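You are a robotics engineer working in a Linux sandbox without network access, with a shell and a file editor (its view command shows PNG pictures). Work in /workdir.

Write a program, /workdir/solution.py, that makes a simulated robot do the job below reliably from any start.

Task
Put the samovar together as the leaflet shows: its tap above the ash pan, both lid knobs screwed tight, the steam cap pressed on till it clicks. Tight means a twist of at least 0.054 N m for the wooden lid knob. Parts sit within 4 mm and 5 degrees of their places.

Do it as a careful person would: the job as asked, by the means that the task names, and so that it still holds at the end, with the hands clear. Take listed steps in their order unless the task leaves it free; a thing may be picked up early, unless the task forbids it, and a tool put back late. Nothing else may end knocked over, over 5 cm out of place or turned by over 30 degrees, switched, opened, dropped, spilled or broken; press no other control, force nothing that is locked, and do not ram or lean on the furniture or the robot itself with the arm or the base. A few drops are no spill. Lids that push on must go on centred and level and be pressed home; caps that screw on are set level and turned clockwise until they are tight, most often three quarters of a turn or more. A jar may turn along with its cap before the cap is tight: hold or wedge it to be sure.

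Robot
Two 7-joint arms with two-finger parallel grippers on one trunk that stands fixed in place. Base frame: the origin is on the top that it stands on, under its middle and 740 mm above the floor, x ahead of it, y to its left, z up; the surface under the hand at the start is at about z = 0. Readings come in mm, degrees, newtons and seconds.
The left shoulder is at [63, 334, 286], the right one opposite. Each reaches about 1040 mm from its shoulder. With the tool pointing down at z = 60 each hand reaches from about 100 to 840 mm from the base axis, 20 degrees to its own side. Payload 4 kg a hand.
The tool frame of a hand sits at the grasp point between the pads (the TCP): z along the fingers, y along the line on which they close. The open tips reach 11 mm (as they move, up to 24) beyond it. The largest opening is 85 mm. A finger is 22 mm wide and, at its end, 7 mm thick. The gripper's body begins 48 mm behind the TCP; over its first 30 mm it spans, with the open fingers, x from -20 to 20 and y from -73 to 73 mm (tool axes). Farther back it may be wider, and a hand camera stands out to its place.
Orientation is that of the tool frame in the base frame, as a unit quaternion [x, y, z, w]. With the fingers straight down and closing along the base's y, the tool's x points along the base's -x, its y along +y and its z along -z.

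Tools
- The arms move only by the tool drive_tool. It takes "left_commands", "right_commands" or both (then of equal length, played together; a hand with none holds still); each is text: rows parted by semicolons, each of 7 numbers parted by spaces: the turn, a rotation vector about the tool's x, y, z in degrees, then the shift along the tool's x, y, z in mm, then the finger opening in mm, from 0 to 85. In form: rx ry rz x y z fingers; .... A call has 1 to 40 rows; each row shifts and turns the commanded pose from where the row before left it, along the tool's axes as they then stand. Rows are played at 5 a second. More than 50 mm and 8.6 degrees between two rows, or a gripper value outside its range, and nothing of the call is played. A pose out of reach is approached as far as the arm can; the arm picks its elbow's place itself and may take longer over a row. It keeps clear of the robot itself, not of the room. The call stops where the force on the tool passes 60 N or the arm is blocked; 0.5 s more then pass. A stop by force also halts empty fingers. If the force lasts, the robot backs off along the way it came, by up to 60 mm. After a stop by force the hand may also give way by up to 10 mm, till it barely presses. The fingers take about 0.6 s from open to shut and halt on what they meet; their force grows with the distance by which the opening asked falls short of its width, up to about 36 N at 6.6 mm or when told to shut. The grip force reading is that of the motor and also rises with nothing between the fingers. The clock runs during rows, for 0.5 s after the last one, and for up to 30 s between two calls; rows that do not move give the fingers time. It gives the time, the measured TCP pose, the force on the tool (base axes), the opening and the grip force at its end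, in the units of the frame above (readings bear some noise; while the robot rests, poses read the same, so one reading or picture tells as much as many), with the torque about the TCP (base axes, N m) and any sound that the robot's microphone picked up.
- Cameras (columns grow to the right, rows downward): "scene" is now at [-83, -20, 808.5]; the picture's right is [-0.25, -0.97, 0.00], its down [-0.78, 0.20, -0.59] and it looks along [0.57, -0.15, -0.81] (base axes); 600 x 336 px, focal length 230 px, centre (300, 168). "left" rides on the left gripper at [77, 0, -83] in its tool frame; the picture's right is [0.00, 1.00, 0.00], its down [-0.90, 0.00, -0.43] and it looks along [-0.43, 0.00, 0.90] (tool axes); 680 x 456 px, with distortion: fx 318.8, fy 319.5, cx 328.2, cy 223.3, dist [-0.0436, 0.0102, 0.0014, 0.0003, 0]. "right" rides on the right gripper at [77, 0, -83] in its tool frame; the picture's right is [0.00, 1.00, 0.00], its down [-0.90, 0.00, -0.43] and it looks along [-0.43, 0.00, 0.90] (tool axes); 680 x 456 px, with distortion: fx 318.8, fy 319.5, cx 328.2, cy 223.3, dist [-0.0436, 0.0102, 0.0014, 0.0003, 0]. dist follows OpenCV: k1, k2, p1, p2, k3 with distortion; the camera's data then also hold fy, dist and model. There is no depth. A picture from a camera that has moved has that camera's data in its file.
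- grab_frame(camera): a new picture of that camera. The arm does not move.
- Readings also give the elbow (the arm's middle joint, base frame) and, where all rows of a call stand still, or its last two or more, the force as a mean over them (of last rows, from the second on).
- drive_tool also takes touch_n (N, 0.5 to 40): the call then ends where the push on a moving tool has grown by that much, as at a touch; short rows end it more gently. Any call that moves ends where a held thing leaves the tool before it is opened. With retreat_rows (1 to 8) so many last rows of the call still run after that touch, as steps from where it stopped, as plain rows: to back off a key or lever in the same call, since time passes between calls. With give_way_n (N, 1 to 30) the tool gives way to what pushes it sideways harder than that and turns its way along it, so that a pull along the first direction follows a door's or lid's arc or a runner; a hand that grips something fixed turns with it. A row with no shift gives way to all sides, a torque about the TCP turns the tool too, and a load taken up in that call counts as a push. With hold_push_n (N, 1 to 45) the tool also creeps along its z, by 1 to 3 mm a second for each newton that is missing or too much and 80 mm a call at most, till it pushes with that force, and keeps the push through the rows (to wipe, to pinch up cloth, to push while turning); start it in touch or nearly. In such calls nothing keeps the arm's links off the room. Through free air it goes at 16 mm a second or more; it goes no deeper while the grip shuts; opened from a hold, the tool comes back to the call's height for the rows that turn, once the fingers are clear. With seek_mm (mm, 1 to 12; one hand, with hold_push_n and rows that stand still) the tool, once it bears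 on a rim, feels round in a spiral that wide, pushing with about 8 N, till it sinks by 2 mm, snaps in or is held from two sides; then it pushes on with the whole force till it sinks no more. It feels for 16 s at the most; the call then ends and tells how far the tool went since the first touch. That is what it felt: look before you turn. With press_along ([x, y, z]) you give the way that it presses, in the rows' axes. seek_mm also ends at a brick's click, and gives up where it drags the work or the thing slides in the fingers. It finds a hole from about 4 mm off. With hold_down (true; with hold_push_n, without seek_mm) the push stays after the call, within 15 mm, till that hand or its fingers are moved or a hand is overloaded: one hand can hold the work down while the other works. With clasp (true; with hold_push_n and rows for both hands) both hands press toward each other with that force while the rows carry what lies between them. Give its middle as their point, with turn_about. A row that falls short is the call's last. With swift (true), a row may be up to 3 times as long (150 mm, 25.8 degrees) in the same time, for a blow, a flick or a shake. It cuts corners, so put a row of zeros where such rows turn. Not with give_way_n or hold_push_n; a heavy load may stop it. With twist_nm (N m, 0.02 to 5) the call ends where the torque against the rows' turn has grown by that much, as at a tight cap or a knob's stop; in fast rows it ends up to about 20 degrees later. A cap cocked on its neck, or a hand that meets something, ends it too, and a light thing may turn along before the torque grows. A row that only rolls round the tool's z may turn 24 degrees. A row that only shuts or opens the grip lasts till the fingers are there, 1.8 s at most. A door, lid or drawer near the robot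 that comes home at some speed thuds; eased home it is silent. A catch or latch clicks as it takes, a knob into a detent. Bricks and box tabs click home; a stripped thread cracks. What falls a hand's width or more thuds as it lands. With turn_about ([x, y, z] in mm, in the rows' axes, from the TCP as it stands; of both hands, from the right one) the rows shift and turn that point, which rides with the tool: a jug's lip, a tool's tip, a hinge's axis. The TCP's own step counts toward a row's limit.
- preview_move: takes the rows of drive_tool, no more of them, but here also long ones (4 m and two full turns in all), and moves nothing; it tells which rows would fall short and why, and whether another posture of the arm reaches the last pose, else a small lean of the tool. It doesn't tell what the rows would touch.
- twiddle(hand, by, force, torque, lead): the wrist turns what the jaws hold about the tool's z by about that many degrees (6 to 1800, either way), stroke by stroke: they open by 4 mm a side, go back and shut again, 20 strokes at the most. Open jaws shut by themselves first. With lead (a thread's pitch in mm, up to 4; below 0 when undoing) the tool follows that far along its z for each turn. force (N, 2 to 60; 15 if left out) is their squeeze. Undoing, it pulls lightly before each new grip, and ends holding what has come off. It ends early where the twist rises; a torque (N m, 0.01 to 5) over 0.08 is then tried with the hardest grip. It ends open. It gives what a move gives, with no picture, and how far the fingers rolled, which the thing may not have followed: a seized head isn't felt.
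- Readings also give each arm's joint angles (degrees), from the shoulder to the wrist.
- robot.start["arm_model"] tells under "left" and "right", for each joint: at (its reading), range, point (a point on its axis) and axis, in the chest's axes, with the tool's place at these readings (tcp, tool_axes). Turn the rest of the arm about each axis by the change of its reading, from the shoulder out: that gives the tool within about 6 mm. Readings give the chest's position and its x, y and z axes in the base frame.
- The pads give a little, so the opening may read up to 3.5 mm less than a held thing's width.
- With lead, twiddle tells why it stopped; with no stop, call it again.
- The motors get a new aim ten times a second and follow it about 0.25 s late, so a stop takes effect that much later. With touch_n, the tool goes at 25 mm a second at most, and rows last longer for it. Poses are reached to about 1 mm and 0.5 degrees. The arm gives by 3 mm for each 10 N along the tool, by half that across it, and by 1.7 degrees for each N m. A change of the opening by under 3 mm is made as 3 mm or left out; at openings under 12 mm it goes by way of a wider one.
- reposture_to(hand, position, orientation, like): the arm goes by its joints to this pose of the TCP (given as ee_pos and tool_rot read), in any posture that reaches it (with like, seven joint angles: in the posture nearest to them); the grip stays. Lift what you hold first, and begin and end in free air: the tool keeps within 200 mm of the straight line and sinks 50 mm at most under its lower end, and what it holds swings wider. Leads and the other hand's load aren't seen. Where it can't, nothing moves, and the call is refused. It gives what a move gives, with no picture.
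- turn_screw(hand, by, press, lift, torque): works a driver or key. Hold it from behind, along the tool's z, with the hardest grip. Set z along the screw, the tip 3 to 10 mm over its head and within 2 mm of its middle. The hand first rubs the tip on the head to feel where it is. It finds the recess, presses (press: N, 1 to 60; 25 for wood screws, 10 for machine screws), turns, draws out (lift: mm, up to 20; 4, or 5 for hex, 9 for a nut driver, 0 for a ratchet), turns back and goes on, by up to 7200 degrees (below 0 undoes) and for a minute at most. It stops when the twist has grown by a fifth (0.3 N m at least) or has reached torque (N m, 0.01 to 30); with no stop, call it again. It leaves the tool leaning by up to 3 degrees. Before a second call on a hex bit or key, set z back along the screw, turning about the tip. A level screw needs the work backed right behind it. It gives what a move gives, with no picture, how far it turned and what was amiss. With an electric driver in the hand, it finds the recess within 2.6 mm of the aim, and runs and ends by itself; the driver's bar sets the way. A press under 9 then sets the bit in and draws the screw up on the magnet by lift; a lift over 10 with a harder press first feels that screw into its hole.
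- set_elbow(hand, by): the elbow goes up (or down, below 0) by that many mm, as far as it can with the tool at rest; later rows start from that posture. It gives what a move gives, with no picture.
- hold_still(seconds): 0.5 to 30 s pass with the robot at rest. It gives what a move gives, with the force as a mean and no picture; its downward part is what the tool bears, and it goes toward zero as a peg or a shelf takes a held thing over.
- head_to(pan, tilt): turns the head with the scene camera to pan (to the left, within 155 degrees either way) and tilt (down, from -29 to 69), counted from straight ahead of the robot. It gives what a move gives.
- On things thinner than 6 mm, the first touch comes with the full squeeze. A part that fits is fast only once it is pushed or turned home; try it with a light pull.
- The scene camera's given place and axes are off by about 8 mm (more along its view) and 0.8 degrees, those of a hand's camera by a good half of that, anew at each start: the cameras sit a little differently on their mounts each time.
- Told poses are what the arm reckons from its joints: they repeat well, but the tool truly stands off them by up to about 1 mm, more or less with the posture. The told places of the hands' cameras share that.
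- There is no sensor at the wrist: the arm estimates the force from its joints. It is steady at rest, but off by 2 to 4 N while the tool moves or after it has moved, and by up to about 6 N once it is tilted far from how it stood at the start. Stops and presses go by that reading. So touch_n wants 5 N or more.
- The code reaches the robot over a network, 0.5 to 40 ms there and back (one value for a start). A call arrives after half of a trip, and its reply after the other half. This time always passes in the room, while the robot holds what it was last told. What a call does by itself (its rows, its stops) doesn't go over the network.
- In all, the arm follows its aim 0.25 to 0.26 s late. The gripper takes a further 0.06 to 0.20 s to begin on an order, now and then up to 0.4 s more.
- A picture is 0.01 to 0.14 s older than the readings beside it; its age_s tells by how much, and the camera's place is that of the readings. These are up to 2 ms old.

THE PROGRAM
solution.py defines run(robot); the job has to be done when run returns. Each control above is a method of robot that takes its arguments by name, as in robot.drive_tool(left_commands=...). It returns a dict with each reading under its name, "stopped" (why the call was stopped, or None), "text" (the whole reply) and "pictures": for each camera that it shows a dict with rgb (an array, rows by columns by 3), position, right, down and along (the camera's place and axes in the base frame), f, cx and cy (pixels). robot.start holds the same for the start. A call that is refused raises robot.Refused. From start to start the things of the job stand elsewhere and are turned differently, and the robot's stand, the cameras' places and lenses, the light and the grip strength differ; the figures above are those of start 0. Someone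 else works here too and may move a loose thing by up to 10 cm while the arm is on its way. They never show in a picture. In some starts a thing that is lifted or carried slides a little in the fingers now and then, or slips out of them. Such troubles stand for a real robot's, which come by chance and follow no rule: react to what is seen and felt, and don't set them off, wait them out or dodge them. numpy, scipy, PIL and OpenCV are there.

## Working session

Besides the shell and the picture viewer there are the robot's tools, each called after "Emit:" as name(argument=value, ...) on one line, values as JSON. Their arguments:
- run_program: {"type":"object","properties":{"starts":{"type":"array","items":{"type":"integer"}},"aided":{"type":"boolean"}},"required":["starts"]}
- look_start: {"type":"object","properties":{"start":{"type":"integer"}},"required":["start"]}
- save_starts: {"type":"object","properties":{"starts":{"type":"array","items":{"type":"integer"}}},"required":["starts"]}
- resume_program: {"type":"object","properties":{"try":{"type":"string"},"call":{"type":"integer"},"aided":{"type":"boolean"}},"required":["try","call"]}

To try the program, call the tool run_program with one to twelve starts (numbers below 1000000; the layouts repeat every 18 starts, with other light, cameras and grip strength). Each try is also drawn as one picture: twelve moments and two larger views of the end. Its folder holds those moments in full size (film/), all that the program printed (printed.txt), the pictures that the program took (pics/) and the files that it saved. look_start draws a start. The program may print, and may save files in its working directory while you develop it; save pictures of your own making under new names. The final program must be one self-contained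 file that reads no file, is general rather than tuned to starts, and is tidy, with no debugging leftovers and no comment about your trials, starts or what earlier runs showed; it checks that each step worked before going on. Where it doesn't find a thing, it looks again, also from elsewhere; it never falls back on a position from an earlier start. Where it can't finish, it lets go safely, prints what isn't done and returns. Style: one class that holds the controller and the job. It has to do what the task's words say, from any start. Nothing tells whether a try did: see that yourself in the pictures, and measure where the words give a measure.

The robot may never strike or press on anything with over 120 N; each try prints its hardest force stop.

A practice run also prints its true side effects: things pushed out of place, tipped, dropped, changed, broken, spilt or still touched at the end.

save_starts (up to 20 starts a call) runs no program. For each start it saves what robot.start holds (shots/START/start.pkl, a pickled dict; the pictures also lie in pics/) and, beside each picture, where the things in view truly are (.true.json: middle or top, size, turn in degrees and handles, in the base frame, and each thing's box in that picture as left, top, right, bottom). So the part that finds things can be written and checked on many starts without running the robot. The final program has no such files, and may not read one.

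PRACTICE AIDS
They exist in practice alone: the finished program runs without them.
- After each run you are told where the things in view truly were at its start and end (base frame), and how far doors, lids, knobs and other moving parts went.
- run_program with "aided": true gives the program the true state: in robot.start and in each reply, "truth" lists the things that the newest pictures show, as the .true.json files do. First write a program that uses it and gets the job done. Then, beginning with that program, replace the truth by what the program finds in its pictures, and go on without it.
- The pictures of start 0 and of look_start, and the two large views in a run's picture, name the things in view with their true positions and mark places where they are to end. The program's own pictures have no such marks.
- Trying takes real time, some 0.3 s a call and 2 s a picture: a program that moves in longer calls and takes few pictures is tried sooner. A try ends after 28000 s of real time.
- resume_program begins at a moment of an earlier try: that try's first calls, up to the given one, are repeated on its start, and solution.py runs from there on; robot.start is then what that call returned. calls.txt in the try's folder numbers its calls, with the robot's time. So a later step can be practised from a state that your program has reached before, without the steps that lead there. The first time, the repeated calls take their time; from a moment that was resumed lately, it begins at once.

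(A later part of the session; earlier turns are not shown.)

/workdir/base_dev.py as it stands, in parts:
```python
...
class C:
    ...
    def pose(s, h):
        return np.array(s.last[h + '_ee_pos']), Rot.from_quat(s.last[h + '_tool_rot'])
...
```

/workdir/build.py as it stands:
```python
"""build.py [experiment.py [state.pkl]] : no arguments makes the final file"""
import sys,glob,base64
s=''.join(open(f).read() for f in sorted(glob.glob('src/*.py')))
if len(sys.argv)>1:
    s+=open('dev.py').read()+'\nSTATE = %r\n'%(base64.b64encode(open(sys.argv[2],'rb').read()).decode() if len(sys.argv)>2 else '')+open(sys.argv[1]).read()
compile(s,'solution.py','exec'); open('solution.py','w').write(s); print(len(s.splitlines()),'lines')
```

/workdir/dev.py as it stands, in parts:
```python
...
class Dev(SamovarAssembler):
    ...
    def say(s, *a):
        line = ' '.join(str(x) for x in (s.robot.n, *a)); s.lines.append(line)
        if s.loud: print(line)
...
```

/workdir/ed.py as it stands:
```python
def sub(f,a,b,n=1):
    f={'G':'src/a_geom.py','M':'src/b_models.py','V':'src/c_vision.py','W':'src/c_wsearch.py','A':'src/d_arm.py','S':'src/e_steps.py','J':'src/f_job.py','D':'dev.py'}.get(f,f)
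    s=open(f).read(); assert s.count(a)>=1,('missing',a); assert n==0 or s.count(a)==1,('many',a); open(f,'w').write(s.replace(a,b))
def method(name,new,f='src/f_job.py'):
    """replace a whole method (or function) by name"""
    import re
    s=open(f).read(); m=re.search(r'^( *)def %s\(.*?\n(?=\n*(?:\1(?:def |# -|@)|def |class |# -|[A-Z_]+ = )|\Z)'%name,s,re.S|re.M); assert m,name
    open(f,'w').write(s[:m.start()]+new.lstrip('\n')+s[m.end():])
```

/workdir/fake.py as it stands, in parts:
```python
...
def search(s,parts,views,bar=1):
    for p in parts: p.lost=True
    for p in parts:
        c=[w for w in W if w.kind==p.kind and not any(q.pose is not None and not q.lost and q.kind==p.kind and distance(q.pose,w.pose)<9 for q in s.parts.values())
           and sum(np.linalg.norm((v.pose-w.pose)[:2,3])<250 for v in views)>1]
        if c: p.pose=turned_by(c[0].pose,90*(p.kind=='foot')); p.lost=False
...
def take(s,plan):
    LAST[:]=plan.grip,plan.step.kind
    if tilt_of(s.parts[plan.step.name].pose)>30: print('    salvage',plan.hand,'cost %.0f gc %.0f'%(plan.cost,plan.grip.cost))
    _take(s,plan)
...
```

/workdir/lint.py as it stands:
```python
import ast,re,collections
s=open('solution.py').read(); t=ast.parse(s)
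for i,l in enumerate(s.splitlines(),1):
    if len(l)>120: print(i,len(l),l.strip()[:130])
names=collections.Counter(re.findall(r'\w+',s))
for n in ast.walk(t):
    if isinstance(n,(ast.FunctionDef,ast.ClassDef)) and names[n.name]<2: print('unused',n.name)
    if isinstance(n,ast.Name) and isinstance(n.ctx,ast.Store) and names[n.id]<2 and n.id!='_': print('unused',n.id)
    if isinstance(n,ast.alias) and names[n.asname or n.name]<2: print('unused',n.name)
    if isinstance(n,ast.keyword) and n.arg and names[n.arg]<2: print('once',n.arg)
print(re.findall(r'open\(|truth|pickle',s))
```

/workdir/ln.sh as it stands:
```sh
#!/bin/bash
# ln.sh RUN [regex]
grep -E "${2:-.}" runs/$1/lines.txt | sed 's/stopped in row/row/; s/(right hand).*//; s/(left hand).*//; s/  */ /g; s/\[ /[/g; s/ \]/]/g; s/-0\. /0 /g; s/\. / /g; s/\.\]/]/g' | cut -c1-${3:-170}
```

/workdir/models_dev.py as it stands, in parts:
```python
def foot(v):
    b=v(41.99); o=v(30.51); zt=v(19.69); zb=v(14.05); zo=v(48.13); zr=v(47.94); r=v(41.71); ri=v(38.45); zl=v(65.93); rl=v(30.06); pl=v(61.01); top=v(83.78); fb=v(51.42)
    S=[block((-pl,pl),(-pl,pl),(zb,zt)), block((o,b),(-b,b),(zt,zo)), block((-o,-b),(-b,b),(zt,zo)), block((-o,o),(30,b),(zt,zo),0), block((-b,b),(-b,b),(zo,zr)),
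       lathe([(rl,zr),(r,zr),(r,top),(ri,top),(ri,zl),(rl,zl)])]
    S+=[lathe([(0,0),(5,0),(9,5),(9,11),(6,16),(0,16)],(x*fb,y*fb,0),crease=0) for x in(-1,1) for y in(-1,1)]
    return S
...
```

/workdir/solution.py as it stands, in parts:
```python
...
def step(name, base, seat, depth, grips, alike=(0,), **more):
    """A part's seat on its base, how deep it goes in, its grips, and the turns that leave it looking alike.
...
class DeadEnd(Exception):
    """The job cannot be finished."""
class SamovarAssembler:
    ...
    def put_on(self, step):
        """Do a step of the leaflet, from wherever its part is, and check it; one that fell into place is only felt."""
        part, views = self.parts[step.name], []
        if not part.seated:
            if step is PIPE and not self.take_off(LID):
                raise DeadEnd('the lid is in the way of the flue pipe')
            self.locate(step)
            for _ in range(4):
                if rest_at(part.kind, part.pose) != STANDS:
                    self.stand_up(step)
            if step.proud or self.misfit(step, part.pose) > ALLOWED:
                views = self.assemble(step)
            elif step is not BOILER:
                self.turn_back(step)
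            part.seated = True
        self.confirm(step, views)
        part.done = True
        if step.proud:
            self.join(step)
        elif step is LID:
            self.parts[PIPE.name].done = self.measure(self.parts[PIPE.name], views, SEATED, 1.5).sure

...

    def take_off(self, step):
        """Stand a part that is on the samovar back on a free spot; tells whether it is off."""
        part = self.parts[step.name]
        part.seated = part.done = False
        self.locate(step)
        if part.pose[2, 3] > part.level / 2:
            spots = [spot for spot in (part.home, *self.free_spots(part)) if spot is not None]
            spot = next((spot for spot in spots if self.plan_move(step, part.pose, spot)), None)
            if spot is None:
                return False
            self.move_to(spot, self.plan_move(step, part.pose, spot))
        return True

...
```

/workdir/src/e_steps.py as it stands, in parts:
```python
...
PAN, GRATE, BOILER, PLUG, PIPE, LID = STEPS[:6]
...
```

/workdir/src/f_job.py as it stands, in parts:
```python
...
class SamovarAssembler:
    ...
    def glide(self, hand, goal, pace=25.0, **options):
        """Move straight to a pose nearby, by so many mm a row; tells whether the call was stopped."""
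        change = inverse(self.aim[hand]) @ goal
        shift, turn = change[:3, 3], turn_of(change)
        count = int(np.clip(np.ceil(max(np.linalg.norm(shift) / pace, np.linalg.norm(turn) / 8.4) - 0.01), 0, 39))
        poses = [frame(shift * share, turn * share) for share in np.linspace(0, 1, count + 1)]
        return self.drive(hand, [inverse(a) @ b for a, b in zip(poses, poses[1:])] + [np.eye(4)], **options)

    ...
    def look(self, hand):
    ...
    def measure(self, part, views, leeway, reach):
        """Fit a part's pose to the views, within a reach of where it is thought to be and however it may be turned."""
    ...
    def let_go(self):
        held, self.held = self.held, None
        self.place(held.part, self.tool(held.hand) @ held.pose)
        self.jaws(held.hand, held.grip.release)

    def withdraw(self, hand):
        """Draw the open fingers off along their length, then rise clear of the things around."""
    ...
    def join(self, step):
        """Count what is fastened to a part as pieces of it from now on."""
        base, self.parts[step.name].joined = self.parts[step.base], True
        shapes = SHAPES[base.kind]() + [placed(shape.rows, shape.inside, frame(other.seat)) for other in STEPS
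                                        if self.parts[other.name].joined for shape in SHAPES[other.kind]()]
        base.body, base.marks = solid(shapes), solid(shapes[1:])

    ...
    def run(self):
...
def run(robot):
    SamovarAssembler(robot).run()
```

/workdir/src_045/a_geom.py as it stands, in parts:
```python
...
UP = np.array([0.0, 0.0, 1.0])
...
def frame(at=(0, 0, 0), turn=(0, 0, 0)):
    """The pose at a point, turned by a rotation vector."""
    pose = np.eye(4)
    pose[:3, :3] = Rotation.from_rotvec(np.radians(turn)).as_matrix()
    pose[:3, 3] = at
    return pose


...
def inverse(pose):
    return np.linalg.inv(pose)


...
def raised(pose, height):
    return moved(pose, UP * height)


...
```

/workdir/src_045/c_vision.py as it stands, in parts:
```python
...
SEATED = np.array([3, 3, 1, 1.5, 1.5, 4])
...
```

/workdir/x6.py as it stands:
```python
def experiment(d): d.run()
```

```bash
cd /workdir && cat > xf.py <<'EOF'
def experiment(d):
    old = d.put_on
    def put_on(step):
        old(step)
        if step is not LID or d.forced: return
        d.forced = True
        pipe = d.parts['flue pipe']
        if not pipe.done or 'skip' in d.ctx: return
        was = pipe.pose
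        plan = d.plan(PIPE, pipe.pose, pipe.pose, 40 * UP)
        d.say('FORCE', bool(plan))
        if not plan: return
        d.take(plan); hand = plan.hand
        d.glide(hand, raised(d.aim[hand], 16), 3)
        pivot = frame(d.parts['lid'].pose[:3, 3] + 15 * UP)
        d.glide(hand, pivot @ frame(turn=(3.2, 0, 0)) @ inverse(pivot) @ d.aim[hand], 2)
        d.glide(hand, raised(d.aim[hand], -3), 1, touch_n=5)
        d.let_go(); d.withdraw(hand); pipe.pose = was
        pipe.done = d.measure(pipe, [d.look(hand)], SEATED, 1.5).sure
    d.forced = False; d.put_on = put_on
    survey = d.survey
    def s2():
        survey(); x, y = d.foot.pose[:2, 3]
        if any(np.hypot(x - a, y - b) < 4 for a, b in SKIP): d.ctx = 'skip'
    d.survey = s2
    d.run()
    print('\n'.join(l[:150] for l in d.lines if re.search('FORCE|OFF| off|MOVED|put_on|SETB', l)))
EOF
for r in 049_start320 049_start341; do ./ln.sh $r 'front' | head -1; done; python build.py x6.py && python fake.py 0 quiet | tail -3; python fake.py 5 quiet | tail -3
```

```text
48 find_front foot 0.64/578 [-0.4 0.4 -0] y-0.3 t0.0 err [-0.5 -0.5 -0] -0.3 t0
48 find_front foot 0.59/576 [0.5 0.1 -0.1] y0.3 t0.0 err [-0.3 -0.9 -0.1] 0.2 t0
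2336 lines
The samovar is assembled.
0 sim 878 {'drive': 358, 'roll': 82, 'reposture': 201, 'twiddle': 238} cpu 14
   nudge 8.1
The samovar is assembled.
5 sim 908 {'drive': 363, 'roll': 91, 'reposture': 216, 'twiddle': 238} cpu 16
```

```bash
cd /workdir && for r in 049_start320 049_start341; do ./ln.sh $r ' front' | head -1; done; python - <<'EOF'
import re
out=[]
for r in ('049_start320','049_start341'):
    for l in open('runs/%s/lines.txt'%r):
        m=re.match(r'\d+ front \[ *(\S+) +(\S+)',l)
        if m: out.append((float(m[1]),float(m[2]))); break
s=open('xf.py').read()
if 'SKIP =' not in s: open('xf.py','w').write('SKIP = %r\n'%out+s)
print(out)
EOF
python build.py xf.py
```

```text
48 front [495.5 -201.5 -0] 82.7 err [-0.5 -0.5 -0] -0.3 t0
48 front [498.7 -180.9 -0.1] 57.2 err [-0.3 -0.9 -0.1] 0.2 t0
[(495.5, -201.5), (498.7, -180.9)]
2363 lines
```

Emit:
run_program(starts=[341,320,350,345], aided=true)

```text
start 341: the program ran to its end; ended at 1101 s after 583 calls; force stops 0; side effects: none; picture: runs/050_start341/film.png
truly, at the start (base frame, mm): samovar foot middle [499.0, -180.0, 42.0], turned 57.0 degrees; fire grate middle [623.0, -450.0, 22.0], turned 90.0 degrees; samovar boiler middle [462.0, -425.0, 71.0], turned 90.0 degrees; flue pipe middle [403.0, -562.0, 83.0], turned 90.0 degrees; boiler lid middle [427.0, 24.0, 19.0], turned 88.0 degrees; teapot crown middle [556.0, -6.0, 29.0], turned 88.0 degrees; porcelain teapot middle [508.0, 176.0, 41.0], turned 178.0 degrees; tea strainer middle [632.0, 152.0, 29.0], turned 88.0 degrees; teapot lid middle [387.0, 181.0, 23.0], turned 88.0 degrees; ash pan middle [622.0, -345.0, 21.0], turned 90.0 degrees; tap plug middle [500.0, -565.0, 35.0], turned 90.0 degrees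; wooden lid knob middle [630.0, -33.0, 21.0], turned 88.0 degrees; wooden lid knob middle [632.0, 22.0, 21.0], turned 88.0 degrees; steam cap middle [635.0, 76.0, 17.0], turned 88.0 degrees; boiler board middle [515.0, -450.0, 11.0], turned 90.0 degrees; teapot board middle [510.0, 96.0, 4.0], turned 88.0 degrees
truly, at the end (base frame, mm): samovar foot middle [499.0, -180.0, 42.0], turned 57.0 degrees; fire grate middle [499.0, -180.0, 76.0], turned 129.0 degrees; samovar boiler middle [521.0, -194.0, 135.0], turned 56.0 degrees; flue pipe middle [499.0, -179.0, 167.0], turned 145.0 degrees; boiler lid middle [498.0, -179.0, 201.0], turned 57.0 degrees; teapot crown middle [499.0, -179.0, 249.0], turned 84.0 degrees; porcelain teapot middle [498.0, -181.0, 295.0], turned 57.0 degrees; tea strainer middle [497.0, -181.0, 317.0], turned 84.0 degrees; teapot lid middle [497.0, -180.0, 346.0], turned 55.0 degrees; ash pan middle [515.0, -190.0, 33.0], turned 57.0 degrees; wooden lid knob middle [473.0, -219.0, 216.0], turned 167.0 degrees; wooden lid knob middle [524.0, -140.0, 216.0], turned 83.0 degrees; steam cap middle [461.0, -155.0, 212.0], turned -12.0 degrees; teal t-shirt middle [184.0, -661.0, 31.0], its own corners (two of the hem, then the upper outer ends) [[150.0, -633.0, 2.0], [208.0, -644.0, 1.0], [270.0, -629.0, 1.0], [136.0, -698.0, 1.0]], the middle of its top edge [241.0, -676.0, 22.0], 20% lying open; boiler board middle [515.0, -450.0, 11.0], turned 90.0 degrees
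The samovar is assembled.
215 put_on flue pipe 0.77/110 [ 3.3  0.4 -0.5] y0.0 t0.9 err [ 1.8 -0.9 -0.5]  t0
252 MOVED drive_tool boiler lid [0. 0. 4. 0. 1.]
254 MOVED drive_tool boiler lid [-1.  0. -4.  0. -1.]
336 MOVED twiddle samovar boiler [ 1. -1.  0. -4.  0.]
336 MOVED twiddle boiler lid [ 2.  0.  0. -5.  0.]
398 MOVED twiddle boiler lid [0. 1. 0. 6. 0.]
400 MOVED twiddle boiler lid [ 1.  1.  0. -6.  0.]
435 MOVED drive_tool boiler lid [0. 1. 0. 5. 0.]

start 320: the program ran to its end; ended at 1071 s after 562 calls; force stops 0; side effects: none; picture: runs/050_start320/film.png
truly, at the start (base frame, mm): samovar foot middle [496.0, -201.0, 42.0], turned 83.0 degrees; fire grate middle [619.0, -459.0, 22.0], turned 89.0 degrees; samovar boiler middle [459.0, -430.0, 71.0], turned 89.0 degrees; flue pipe middle [397.0, -566.0, 83.0], turned 89.0 degrees; boiler lid middle [435.0, 15.0, 19.0], turned 90.0 degrees; teapot crown middle [565.0, -10.0, 29.0], turned 90.0 degrees; porcelain teapot middle [510.0, 170.0, 41.0], turned 180.0 degrees; tea strainer middle [635.0, 150.0, 29.0], turned 90.0 degrees; teapot lid middle [389.0, 170.0, 23.0], turned 90.0 degrees; ash pan middle [621.0, -354.0, 21.0], turned 89.0 degrees; tap plug middle [494.0, -571.0, 35.0], turned 89.0 degrees; wooden lid knob middle [640.0, -35.0, 21.0], turned 90.0 degrees; wooden lid knob middle [640.0, 20.0, 21.0], turned 90.0 degrees; steam cap middle [640.0, 75.0, 17.0], turned 90.0 degrees; boiler board middle [511.0, -457.0, 11.0], turned 89.0 degrees; samovar leaflet middle [219.0, 62.0, 133.0], turned 94.0 degrees
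truly, at the end (base frame, mm): samovar foot middle [496.0, -201.0, 42.0], turned 83.0 degrees; fire grate middle [496.0, -201.0, 76.0], turned 119.0 degrees; samovar boiler middle [522.0, -204.0, 135.0], turned 81.0 degrees; flue pipe middle [495.0, -200.0, 167.0], turned 136.0 degrees; boiler lid middle [495.0, -199.0, 201.0], turned 81.0 degrees; teapot crown middle [495.0, -200.0, 249.0], turned 52.0 degrees; porcelain teapot middle [495.0, -199.0, 295.0], turned 82.0 degrees; tea strainer middle [494.0, -200.0, 317.0], turned 58.0 degrees; teapot lid middle [494.0, -200.0, 346.0], turned 52.0 degrees; ash pan middle [514.0, -204.0, 33.0], turned 83.0 degrees; wooden lid knob middle [488.0, -246.0, 216.0], turned 11.0 degrees; wooden lid knob middle [502.0, -153.0, 216.0], turned 101.0 degrees; steam cap middle [451.0, -193.0, 212.0], turned 11.0 degrees; teal t-shirt middle [184.0, -661.0, 31.0], its own corners (two of the hem, then the upper outer ends) [[150.0, -633.0, 2.0], [208.0, -644.0, 1.0], [270.0, -629.0, 1.0], [136.0, -698.0, 1.0]], the middle of its top edge [241.0, -676.0, 22.0], 20% lying open; boiler board middle [511.0, -457.0, 11.0], turned 89.0 degrees
The samovar is assembled.
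215 put_on flue pipe 0.81/112 [-0.4  1.  -0.6] y-0.3 t0.7 err [ 1.6 -0.2 -0.6]  t0
319 MOVED twiddle boiler lid [ 1.  0.  0. -3.  0.]
397 MOVED twiddle boiler lid [-2.  0.  0. -5.  0.]
431 MOVED drive_tool boiler lid [0. 0. 0. 3. 0.]

start 350: the program ran to its end; ended at 1242 s after 685 calls; force stops 0; side effects: none; picture: runs/050_start350/film.png
truly, at the start (base frame, mm): samovar foot middle [502.0, -192.0, 42.0], turned 99.0 degrees; fire grate middle [618.0, -449.0, 22.0], turned 95.0 degrees; samovar boiler middle [456.0, -438.0, 71.0], turned 95.0 degrees; flue pipe middle [408.0, -579.0, 83.0], turned 95.0 degrees; boiler lid middle [435.0, 15.0, 19.0], turned 90.0 degrees; teapot crown middle [565.0, -10.0, 29.0], turned 90.0 degrees; porcelain teapot middle [510.0, 170.0, 41.0], turned 180.0 degrees; tea strainer middle [635.0, 150.0, 29.0], turned 90.0 degrees; teapot lid middle [389.0, 170.0, 23.0], turned 90.0 degrees; ash pan middle [608.0, -345.0, 21.0], turned 95.0 degrees; tap plug middle [505.0, -574.0, 35.0], turned 95.0 degrees; wooden lid knob middle [640.0, -35.0, 21.0], turned 90.0 degrees; wooden lid knob middle [640.0, 20.0, 21.0], turned 90.0 degrees; steam cap middle [640.0, 75.0, 17.0], turned 90.0 degrees; boiler board middle [511.0, -458.0, 11.0], turned 95.0 degrees; samovar leaflet middle [227.0, 79.0, 133.0], turned 86.0 degrees
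truly, at the end (base frame, mm): samovar foot middle [502.0, -192.0, 42.0], turned 99.0 degrees; fire grate middle [502.0, -192.0, 76.0], turned 135.0 degrees; samovar boiler middle [528.0, -190.0, 135.0], turned 96.0 degrees; flue pipe middle [501.0, -192.0, 167.0], turned 129.0 degrees; boiler lid middle [502.0, -192.0, 201.0], turned 96.0 degrees; teapot crown middle [501.0, -193.0, 249.0], turned 74.0 degrees; porcelain teapot middle [502.0, -193.0, 295.0], turned 99.0 degrees; tea strainer middle [501.0, -192.0, 317.0], turned 69.0 degrees; teapot lid middle [501.0, -191.0, 346.0], turned 39.0 degrees; ash pan middle [521.0, -190.0, 33.0], turned 99.0 degrees; tap plug middle [595.0, -183.0, 128.0], turned 98.0 degrees; wooden lid knob middle [507.0, -239.0, 216.0], turned 23.0 degrees; wooden lid knob middle [497.0, -146.0, 216.0], turned 30.0 degrees; steam cap middle [458.0, -197.0, 212.0], turned 22.0 degrees; teal t-shirt middle [184.0, -661.0, 31.0], its own corners (two of the hem, then the upper outer ends) [[150.0, -633.0, 2.0], [208.0, -644.0, 1.0], [270.0, -629.0, 1.0], [136.0, -698.0, 1.0]], the middle of its top edge [241.0, -676.0, 22.0], 20% lying open; boiler board middle [511.0, -458.0, 11.0], turned 95.0 degrees
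Setback with the flue pipe: it does not sit right.
The samovar is assembled.
215 put_on flue pipe 0.78/110 [ 0.5  0.9 -0.8] y0.3 t0.6 err [ 1.3  1.8 -0.8]  t0
215 FORCE True
229 put_on flue pipe 0.23/111 [-0.3 -1.   0. ] y-0.1 t0.4 err [ -0.5  -1.1 -11. ]  t3
246 SETBACK flue pipe it does not sit right
246 OFF lid t358
265  off True
348 put_on flue pipe 0.83/112 [-1.2  0.4 -0.9] y0.1 t0.5 err [ 0.1  0.6 -0.9]  t0
534 MOVED twiddle samovar boiler [-2. -2.  0. -3.  0.]
534 MOVED twiddle boiler lid [-2. -1.  0. -5.  0.]

start 345: the program ran to its end; ended at 1519 s after 748 calls; force stops 0; side effects: none; picture: runs/050_start345/film.png
truly, at the start (base frame, mm): samovar foot middle [511.0, -157.0, 42.0], turned 94.0 degrees; fire grate middle [616.0, -458.0, 22.0], turned 88.0 degrees; samovar boiler middle [456.0, -427.0, 71.0], turned 88.0 degrees; flue pipe middle [392.0, -562.0, 83.0], turned 88.0 degrees; boiler lid middle [435.0, 15.0, 19.0], turned 90.0 degrees; teapot crown middle [565.0, -10.0, 29.0], turned 90.0 degrees; porcelain teapot middle [510.0, 170.0, 41.0], turned 180.0 degrees; tea strainer middle [635.0, 150.0, 29.0], turned 90.0 degrees; teapot lid middle [389.0, 170.0, 23.0], turned 90.0 degrees; ash pan middle [619.0, -353.0, 21.0], turned 88.0 degrees; tap plug middle [489.0, -568.0, 35.0], turned 88.0 degrees; wooden lid knob middle [640.0, -35.0, 21.0], turned 90.0 degrees; wooden lid knob middle [640.0, 20.0, 21.0], turned 90.0 degrees; steam cap middle [640.0, 75.0, 17.0], turned 90.0 degrees; teapot board middle [515.0, 90.0, 4.0], turned 90.0 degrees; boiler board middle [508.0, -454.0, 11.0], turned 88.0 degrees
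truly, at the end (base frame, mm): samovar foot middle [511.0, -156.0, 42.0], turned 94.0 degrees; samovar boiler middle [537.0, -154.0, 135.0], turned 96.0 degrees; flue pipe middle [510.0, -157.0, 167.0], turned 144.0 degrees; boiler lid middle [510.0, -157.0, 201.0], turned 93.0 degrees; teapot crown middle [510.0, -156.0, 249.0], turned 69.0 degrees; porcelain teapot middle [511.0, -155.0, 295.0], turned 94.0 degrees; tea strainer middle [511.0, -156.0, 317.0], turned 94.0 degrees; teapot lid middle [511.0, -156.0, 346.0], turned 64.0 degrees; wooden lid knob middle [513.0, -203.0, 216.0], turned 27.0 degrees; wooden lid knob middle [507.0, -110.0, 216.0], turned 113.0 degrees; steam cap middle [466.0, -159.0, 212.0], turned 29.0 degrees; teal t-shirt middle [184.0, -661.0, 31.0], its own corners (two of the hem, then the upper outer ends) [[150.0, -633.0, 2.0], [208.0, -644.0, 1.0], [270.0, -629.0, 1.0], [136.0, -698.0, 1.0]], the middle of its top edge [241.0, -676.0, 22.0], 20% lying open; boiler board middle [508.0, -454.0, 11.0], turned 88.0 degrees
Setback with the ash pan: it slipped out of the fingers.
Setback with the flue pipe: it does not sit right.
The samovar is assembled.
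136 SETBACK ash pan it slipped out of the fingers
320 put_on flue pipe 0.76/110 [ 2.7  1.6 -1.8] y0.0 t1.2 err [ 2.1  2.1 -1.8]  t0
320 FORCE True
334 put_on flue pipe 0.29/112 [ 0.1 -1.4  0.1] y-0.0 t0.3 err [ -1.5  -1.8 -10.9]  t4
351 SETBACK flue pipe it does not sit right
351 OFF lid t684
369  off True
424 put_on flue pipe 0.83/109 [-2.   1.6 -1.6] y-0.4 t1.3 err [-1.9  2.2 -1.6]  t0
536 MOVED twiddle boiler lid [-1.  1.  0.  5.  0.]
```

```bash
cd /workdir && python build.py && python lint.py | tail -3 && cp solution.py final_051.py && rm -rf src_051 && cp -r src src_051 && grep -c "" solution.py && awk 'length>120' solution.py | wc -l && grep -n "pickle\|open(\|truth" solution.py | head; ./ln.sh 050_start350 | sed -n '/OFF/,/put_on/p' | cut -c1-140 | grep -v " load " | head -40
```

```text
2199 lines
once torque
once dtype
[]
2199
0
246 OFF lid t358
246 PLAN lid t358 right gc 0.0 turn 0 spin 0 cost 10.0
249 reach_for lid 0.57/269 [-0.1 -0.6 -0.2] y-0.3 t0.0 err [-0.2 0 0.1] -0.5 t0
253 grip w50.0 F 39.6 0.66 [0.3 0.3 -0.2] err [0.2 0.4 -0.1] -0.6 t0
265 down lid tilt 0 err [0.1 -0.4 0] -0.6 t0
265 off True
265 PLAN flue pipe t392 right gc 0.0 turn 0 spin 90 cost 8.6
270 reach_for flue pipe 0.59/209 [0.5 2.6 -0] y-0.2 t0.9 err [2 0.1 10.7] t0
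274 grip w41.0 F 39.8 0.53 [0 1.1 0.2] err [2.5 -0.1 10.7] t0
283 bring boiler 0.73/993 [0.3 -0.6 -0.1] y0.1 t0.0 err [0.9 0.3 0.2] 0.0 t0
285 lag [-1.6 0 -0.4]
304 in flue pipe pecks 4 [-3.4 0.4 3.6] F [-0.5, -0.1, 1.2]
307 confirm flue pipe 0.00/0 [0 0 0] y0.0 t0.0 err [0.7 -0.5 0] t0
315 review boiler 0.62/854 [-0.2 0.2 -0.2] y0.4 t0.1 err [0.7 0.5 0.1] 0.4 t0
315 review foot 0.69/249 [0.6 -0.5 -0.2] y0.3 t0.0 err [0.6 0.5 -0.2] 0.4 t0
315 review boiler 0.62/858 [-0.5 0.3 -0.1] y0.0 t0.0 err [0.8 0.3 0.2] 0.3 t0
315 review tap plug 0.63/109 [-0.2 -0.5 0.1] y-1.0 t0.0 err [0.2 0.2 0.1] 0.7 t0
315 GAUGE 0.75/63 gap -0.6 true y -19.1
315 REVIEW t448 boiler 0.9/1 tap plug -0.2/0
323 inspect flue pipe 0.80/432 [-0.1 0.1 -0.1] y-0.2 t0.1 err [0.3 -0.4 0.4] t0
323 PLAN lid t460 right gc 0.0 turn 0 spin 0 cost 11.3
327 reach_for lid 0.72/417 [0.9 0.4 -0.2] y0.5 t0.0 err [0.9 0 -0.2] -0.1 t0
331 grip w50.0 F 39.7 0.72 [0.8 0.5 -0.3] err [0.6 0.7 -0.2] -0.3 t0
339 bring boiler 0.64/473 [0.9 0.6 -0.1] y-0.3 t0.0 err [1.7 0.9 0.2] 0.0 t0
340 lag [0.7 0.7 -0.4]
344 in lid pecks 1 [-0.2 0.2 0.9] F [-1.7, 0.2, 1.5]
348 confirm lid 0.71/265 [0.5 0 -0.7] y4.0 t0.1 err [0.9 0 -0.4] -0.5 t0
348 put_on flue pipe 0.83/112 [-1.2 0.4 -0.9] y0.1 t0.5 err [0.1 0.6 -0.9] t0
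```

```bash
cd /workdir && cat > e9.py <<'EOF'
from ed import *
sub('J', """            if step is PIPE and not self.take_off(LID):
                raise DeadEnd('the lid is in the way of the flue pipe')
""", """            if step is PIPE and self.is_aloft(LID):
                if not self.take_off(LID):
                    raise DeadEnd('the lid is in the way of the flue pipe')
                part.lost = True
""")
sub('J', """        if part.pose[2, 3] > part.level / 2:
            spots = [""", """        if self.is_aloft(step):
            spots = [""")
sub('J', """    def take_off(self, step):
""", """    def is_aloft(self, step):
        part = self.parts[step.name]
        return part.pose is not None and part.pose[2, 3] > part.level / 2

    def take_off(self, step):
""")
EOF
PYTHONPATH=. python e9.py && python build.py x6.py && python fake.py 0 quiet | tail -3; python build.py && python lint.py | tail -2 && cp solution.py final_051.py && rm -rf src_051 && cp -r src src_051
```

```text
2342 lines
The samovar is assembled.
0 sim 878 {'drive': 358, 'roll': 82, 'reposture': 201, 'twiddle': 238} cpu 14
2205 lines
once dtype
[]
```

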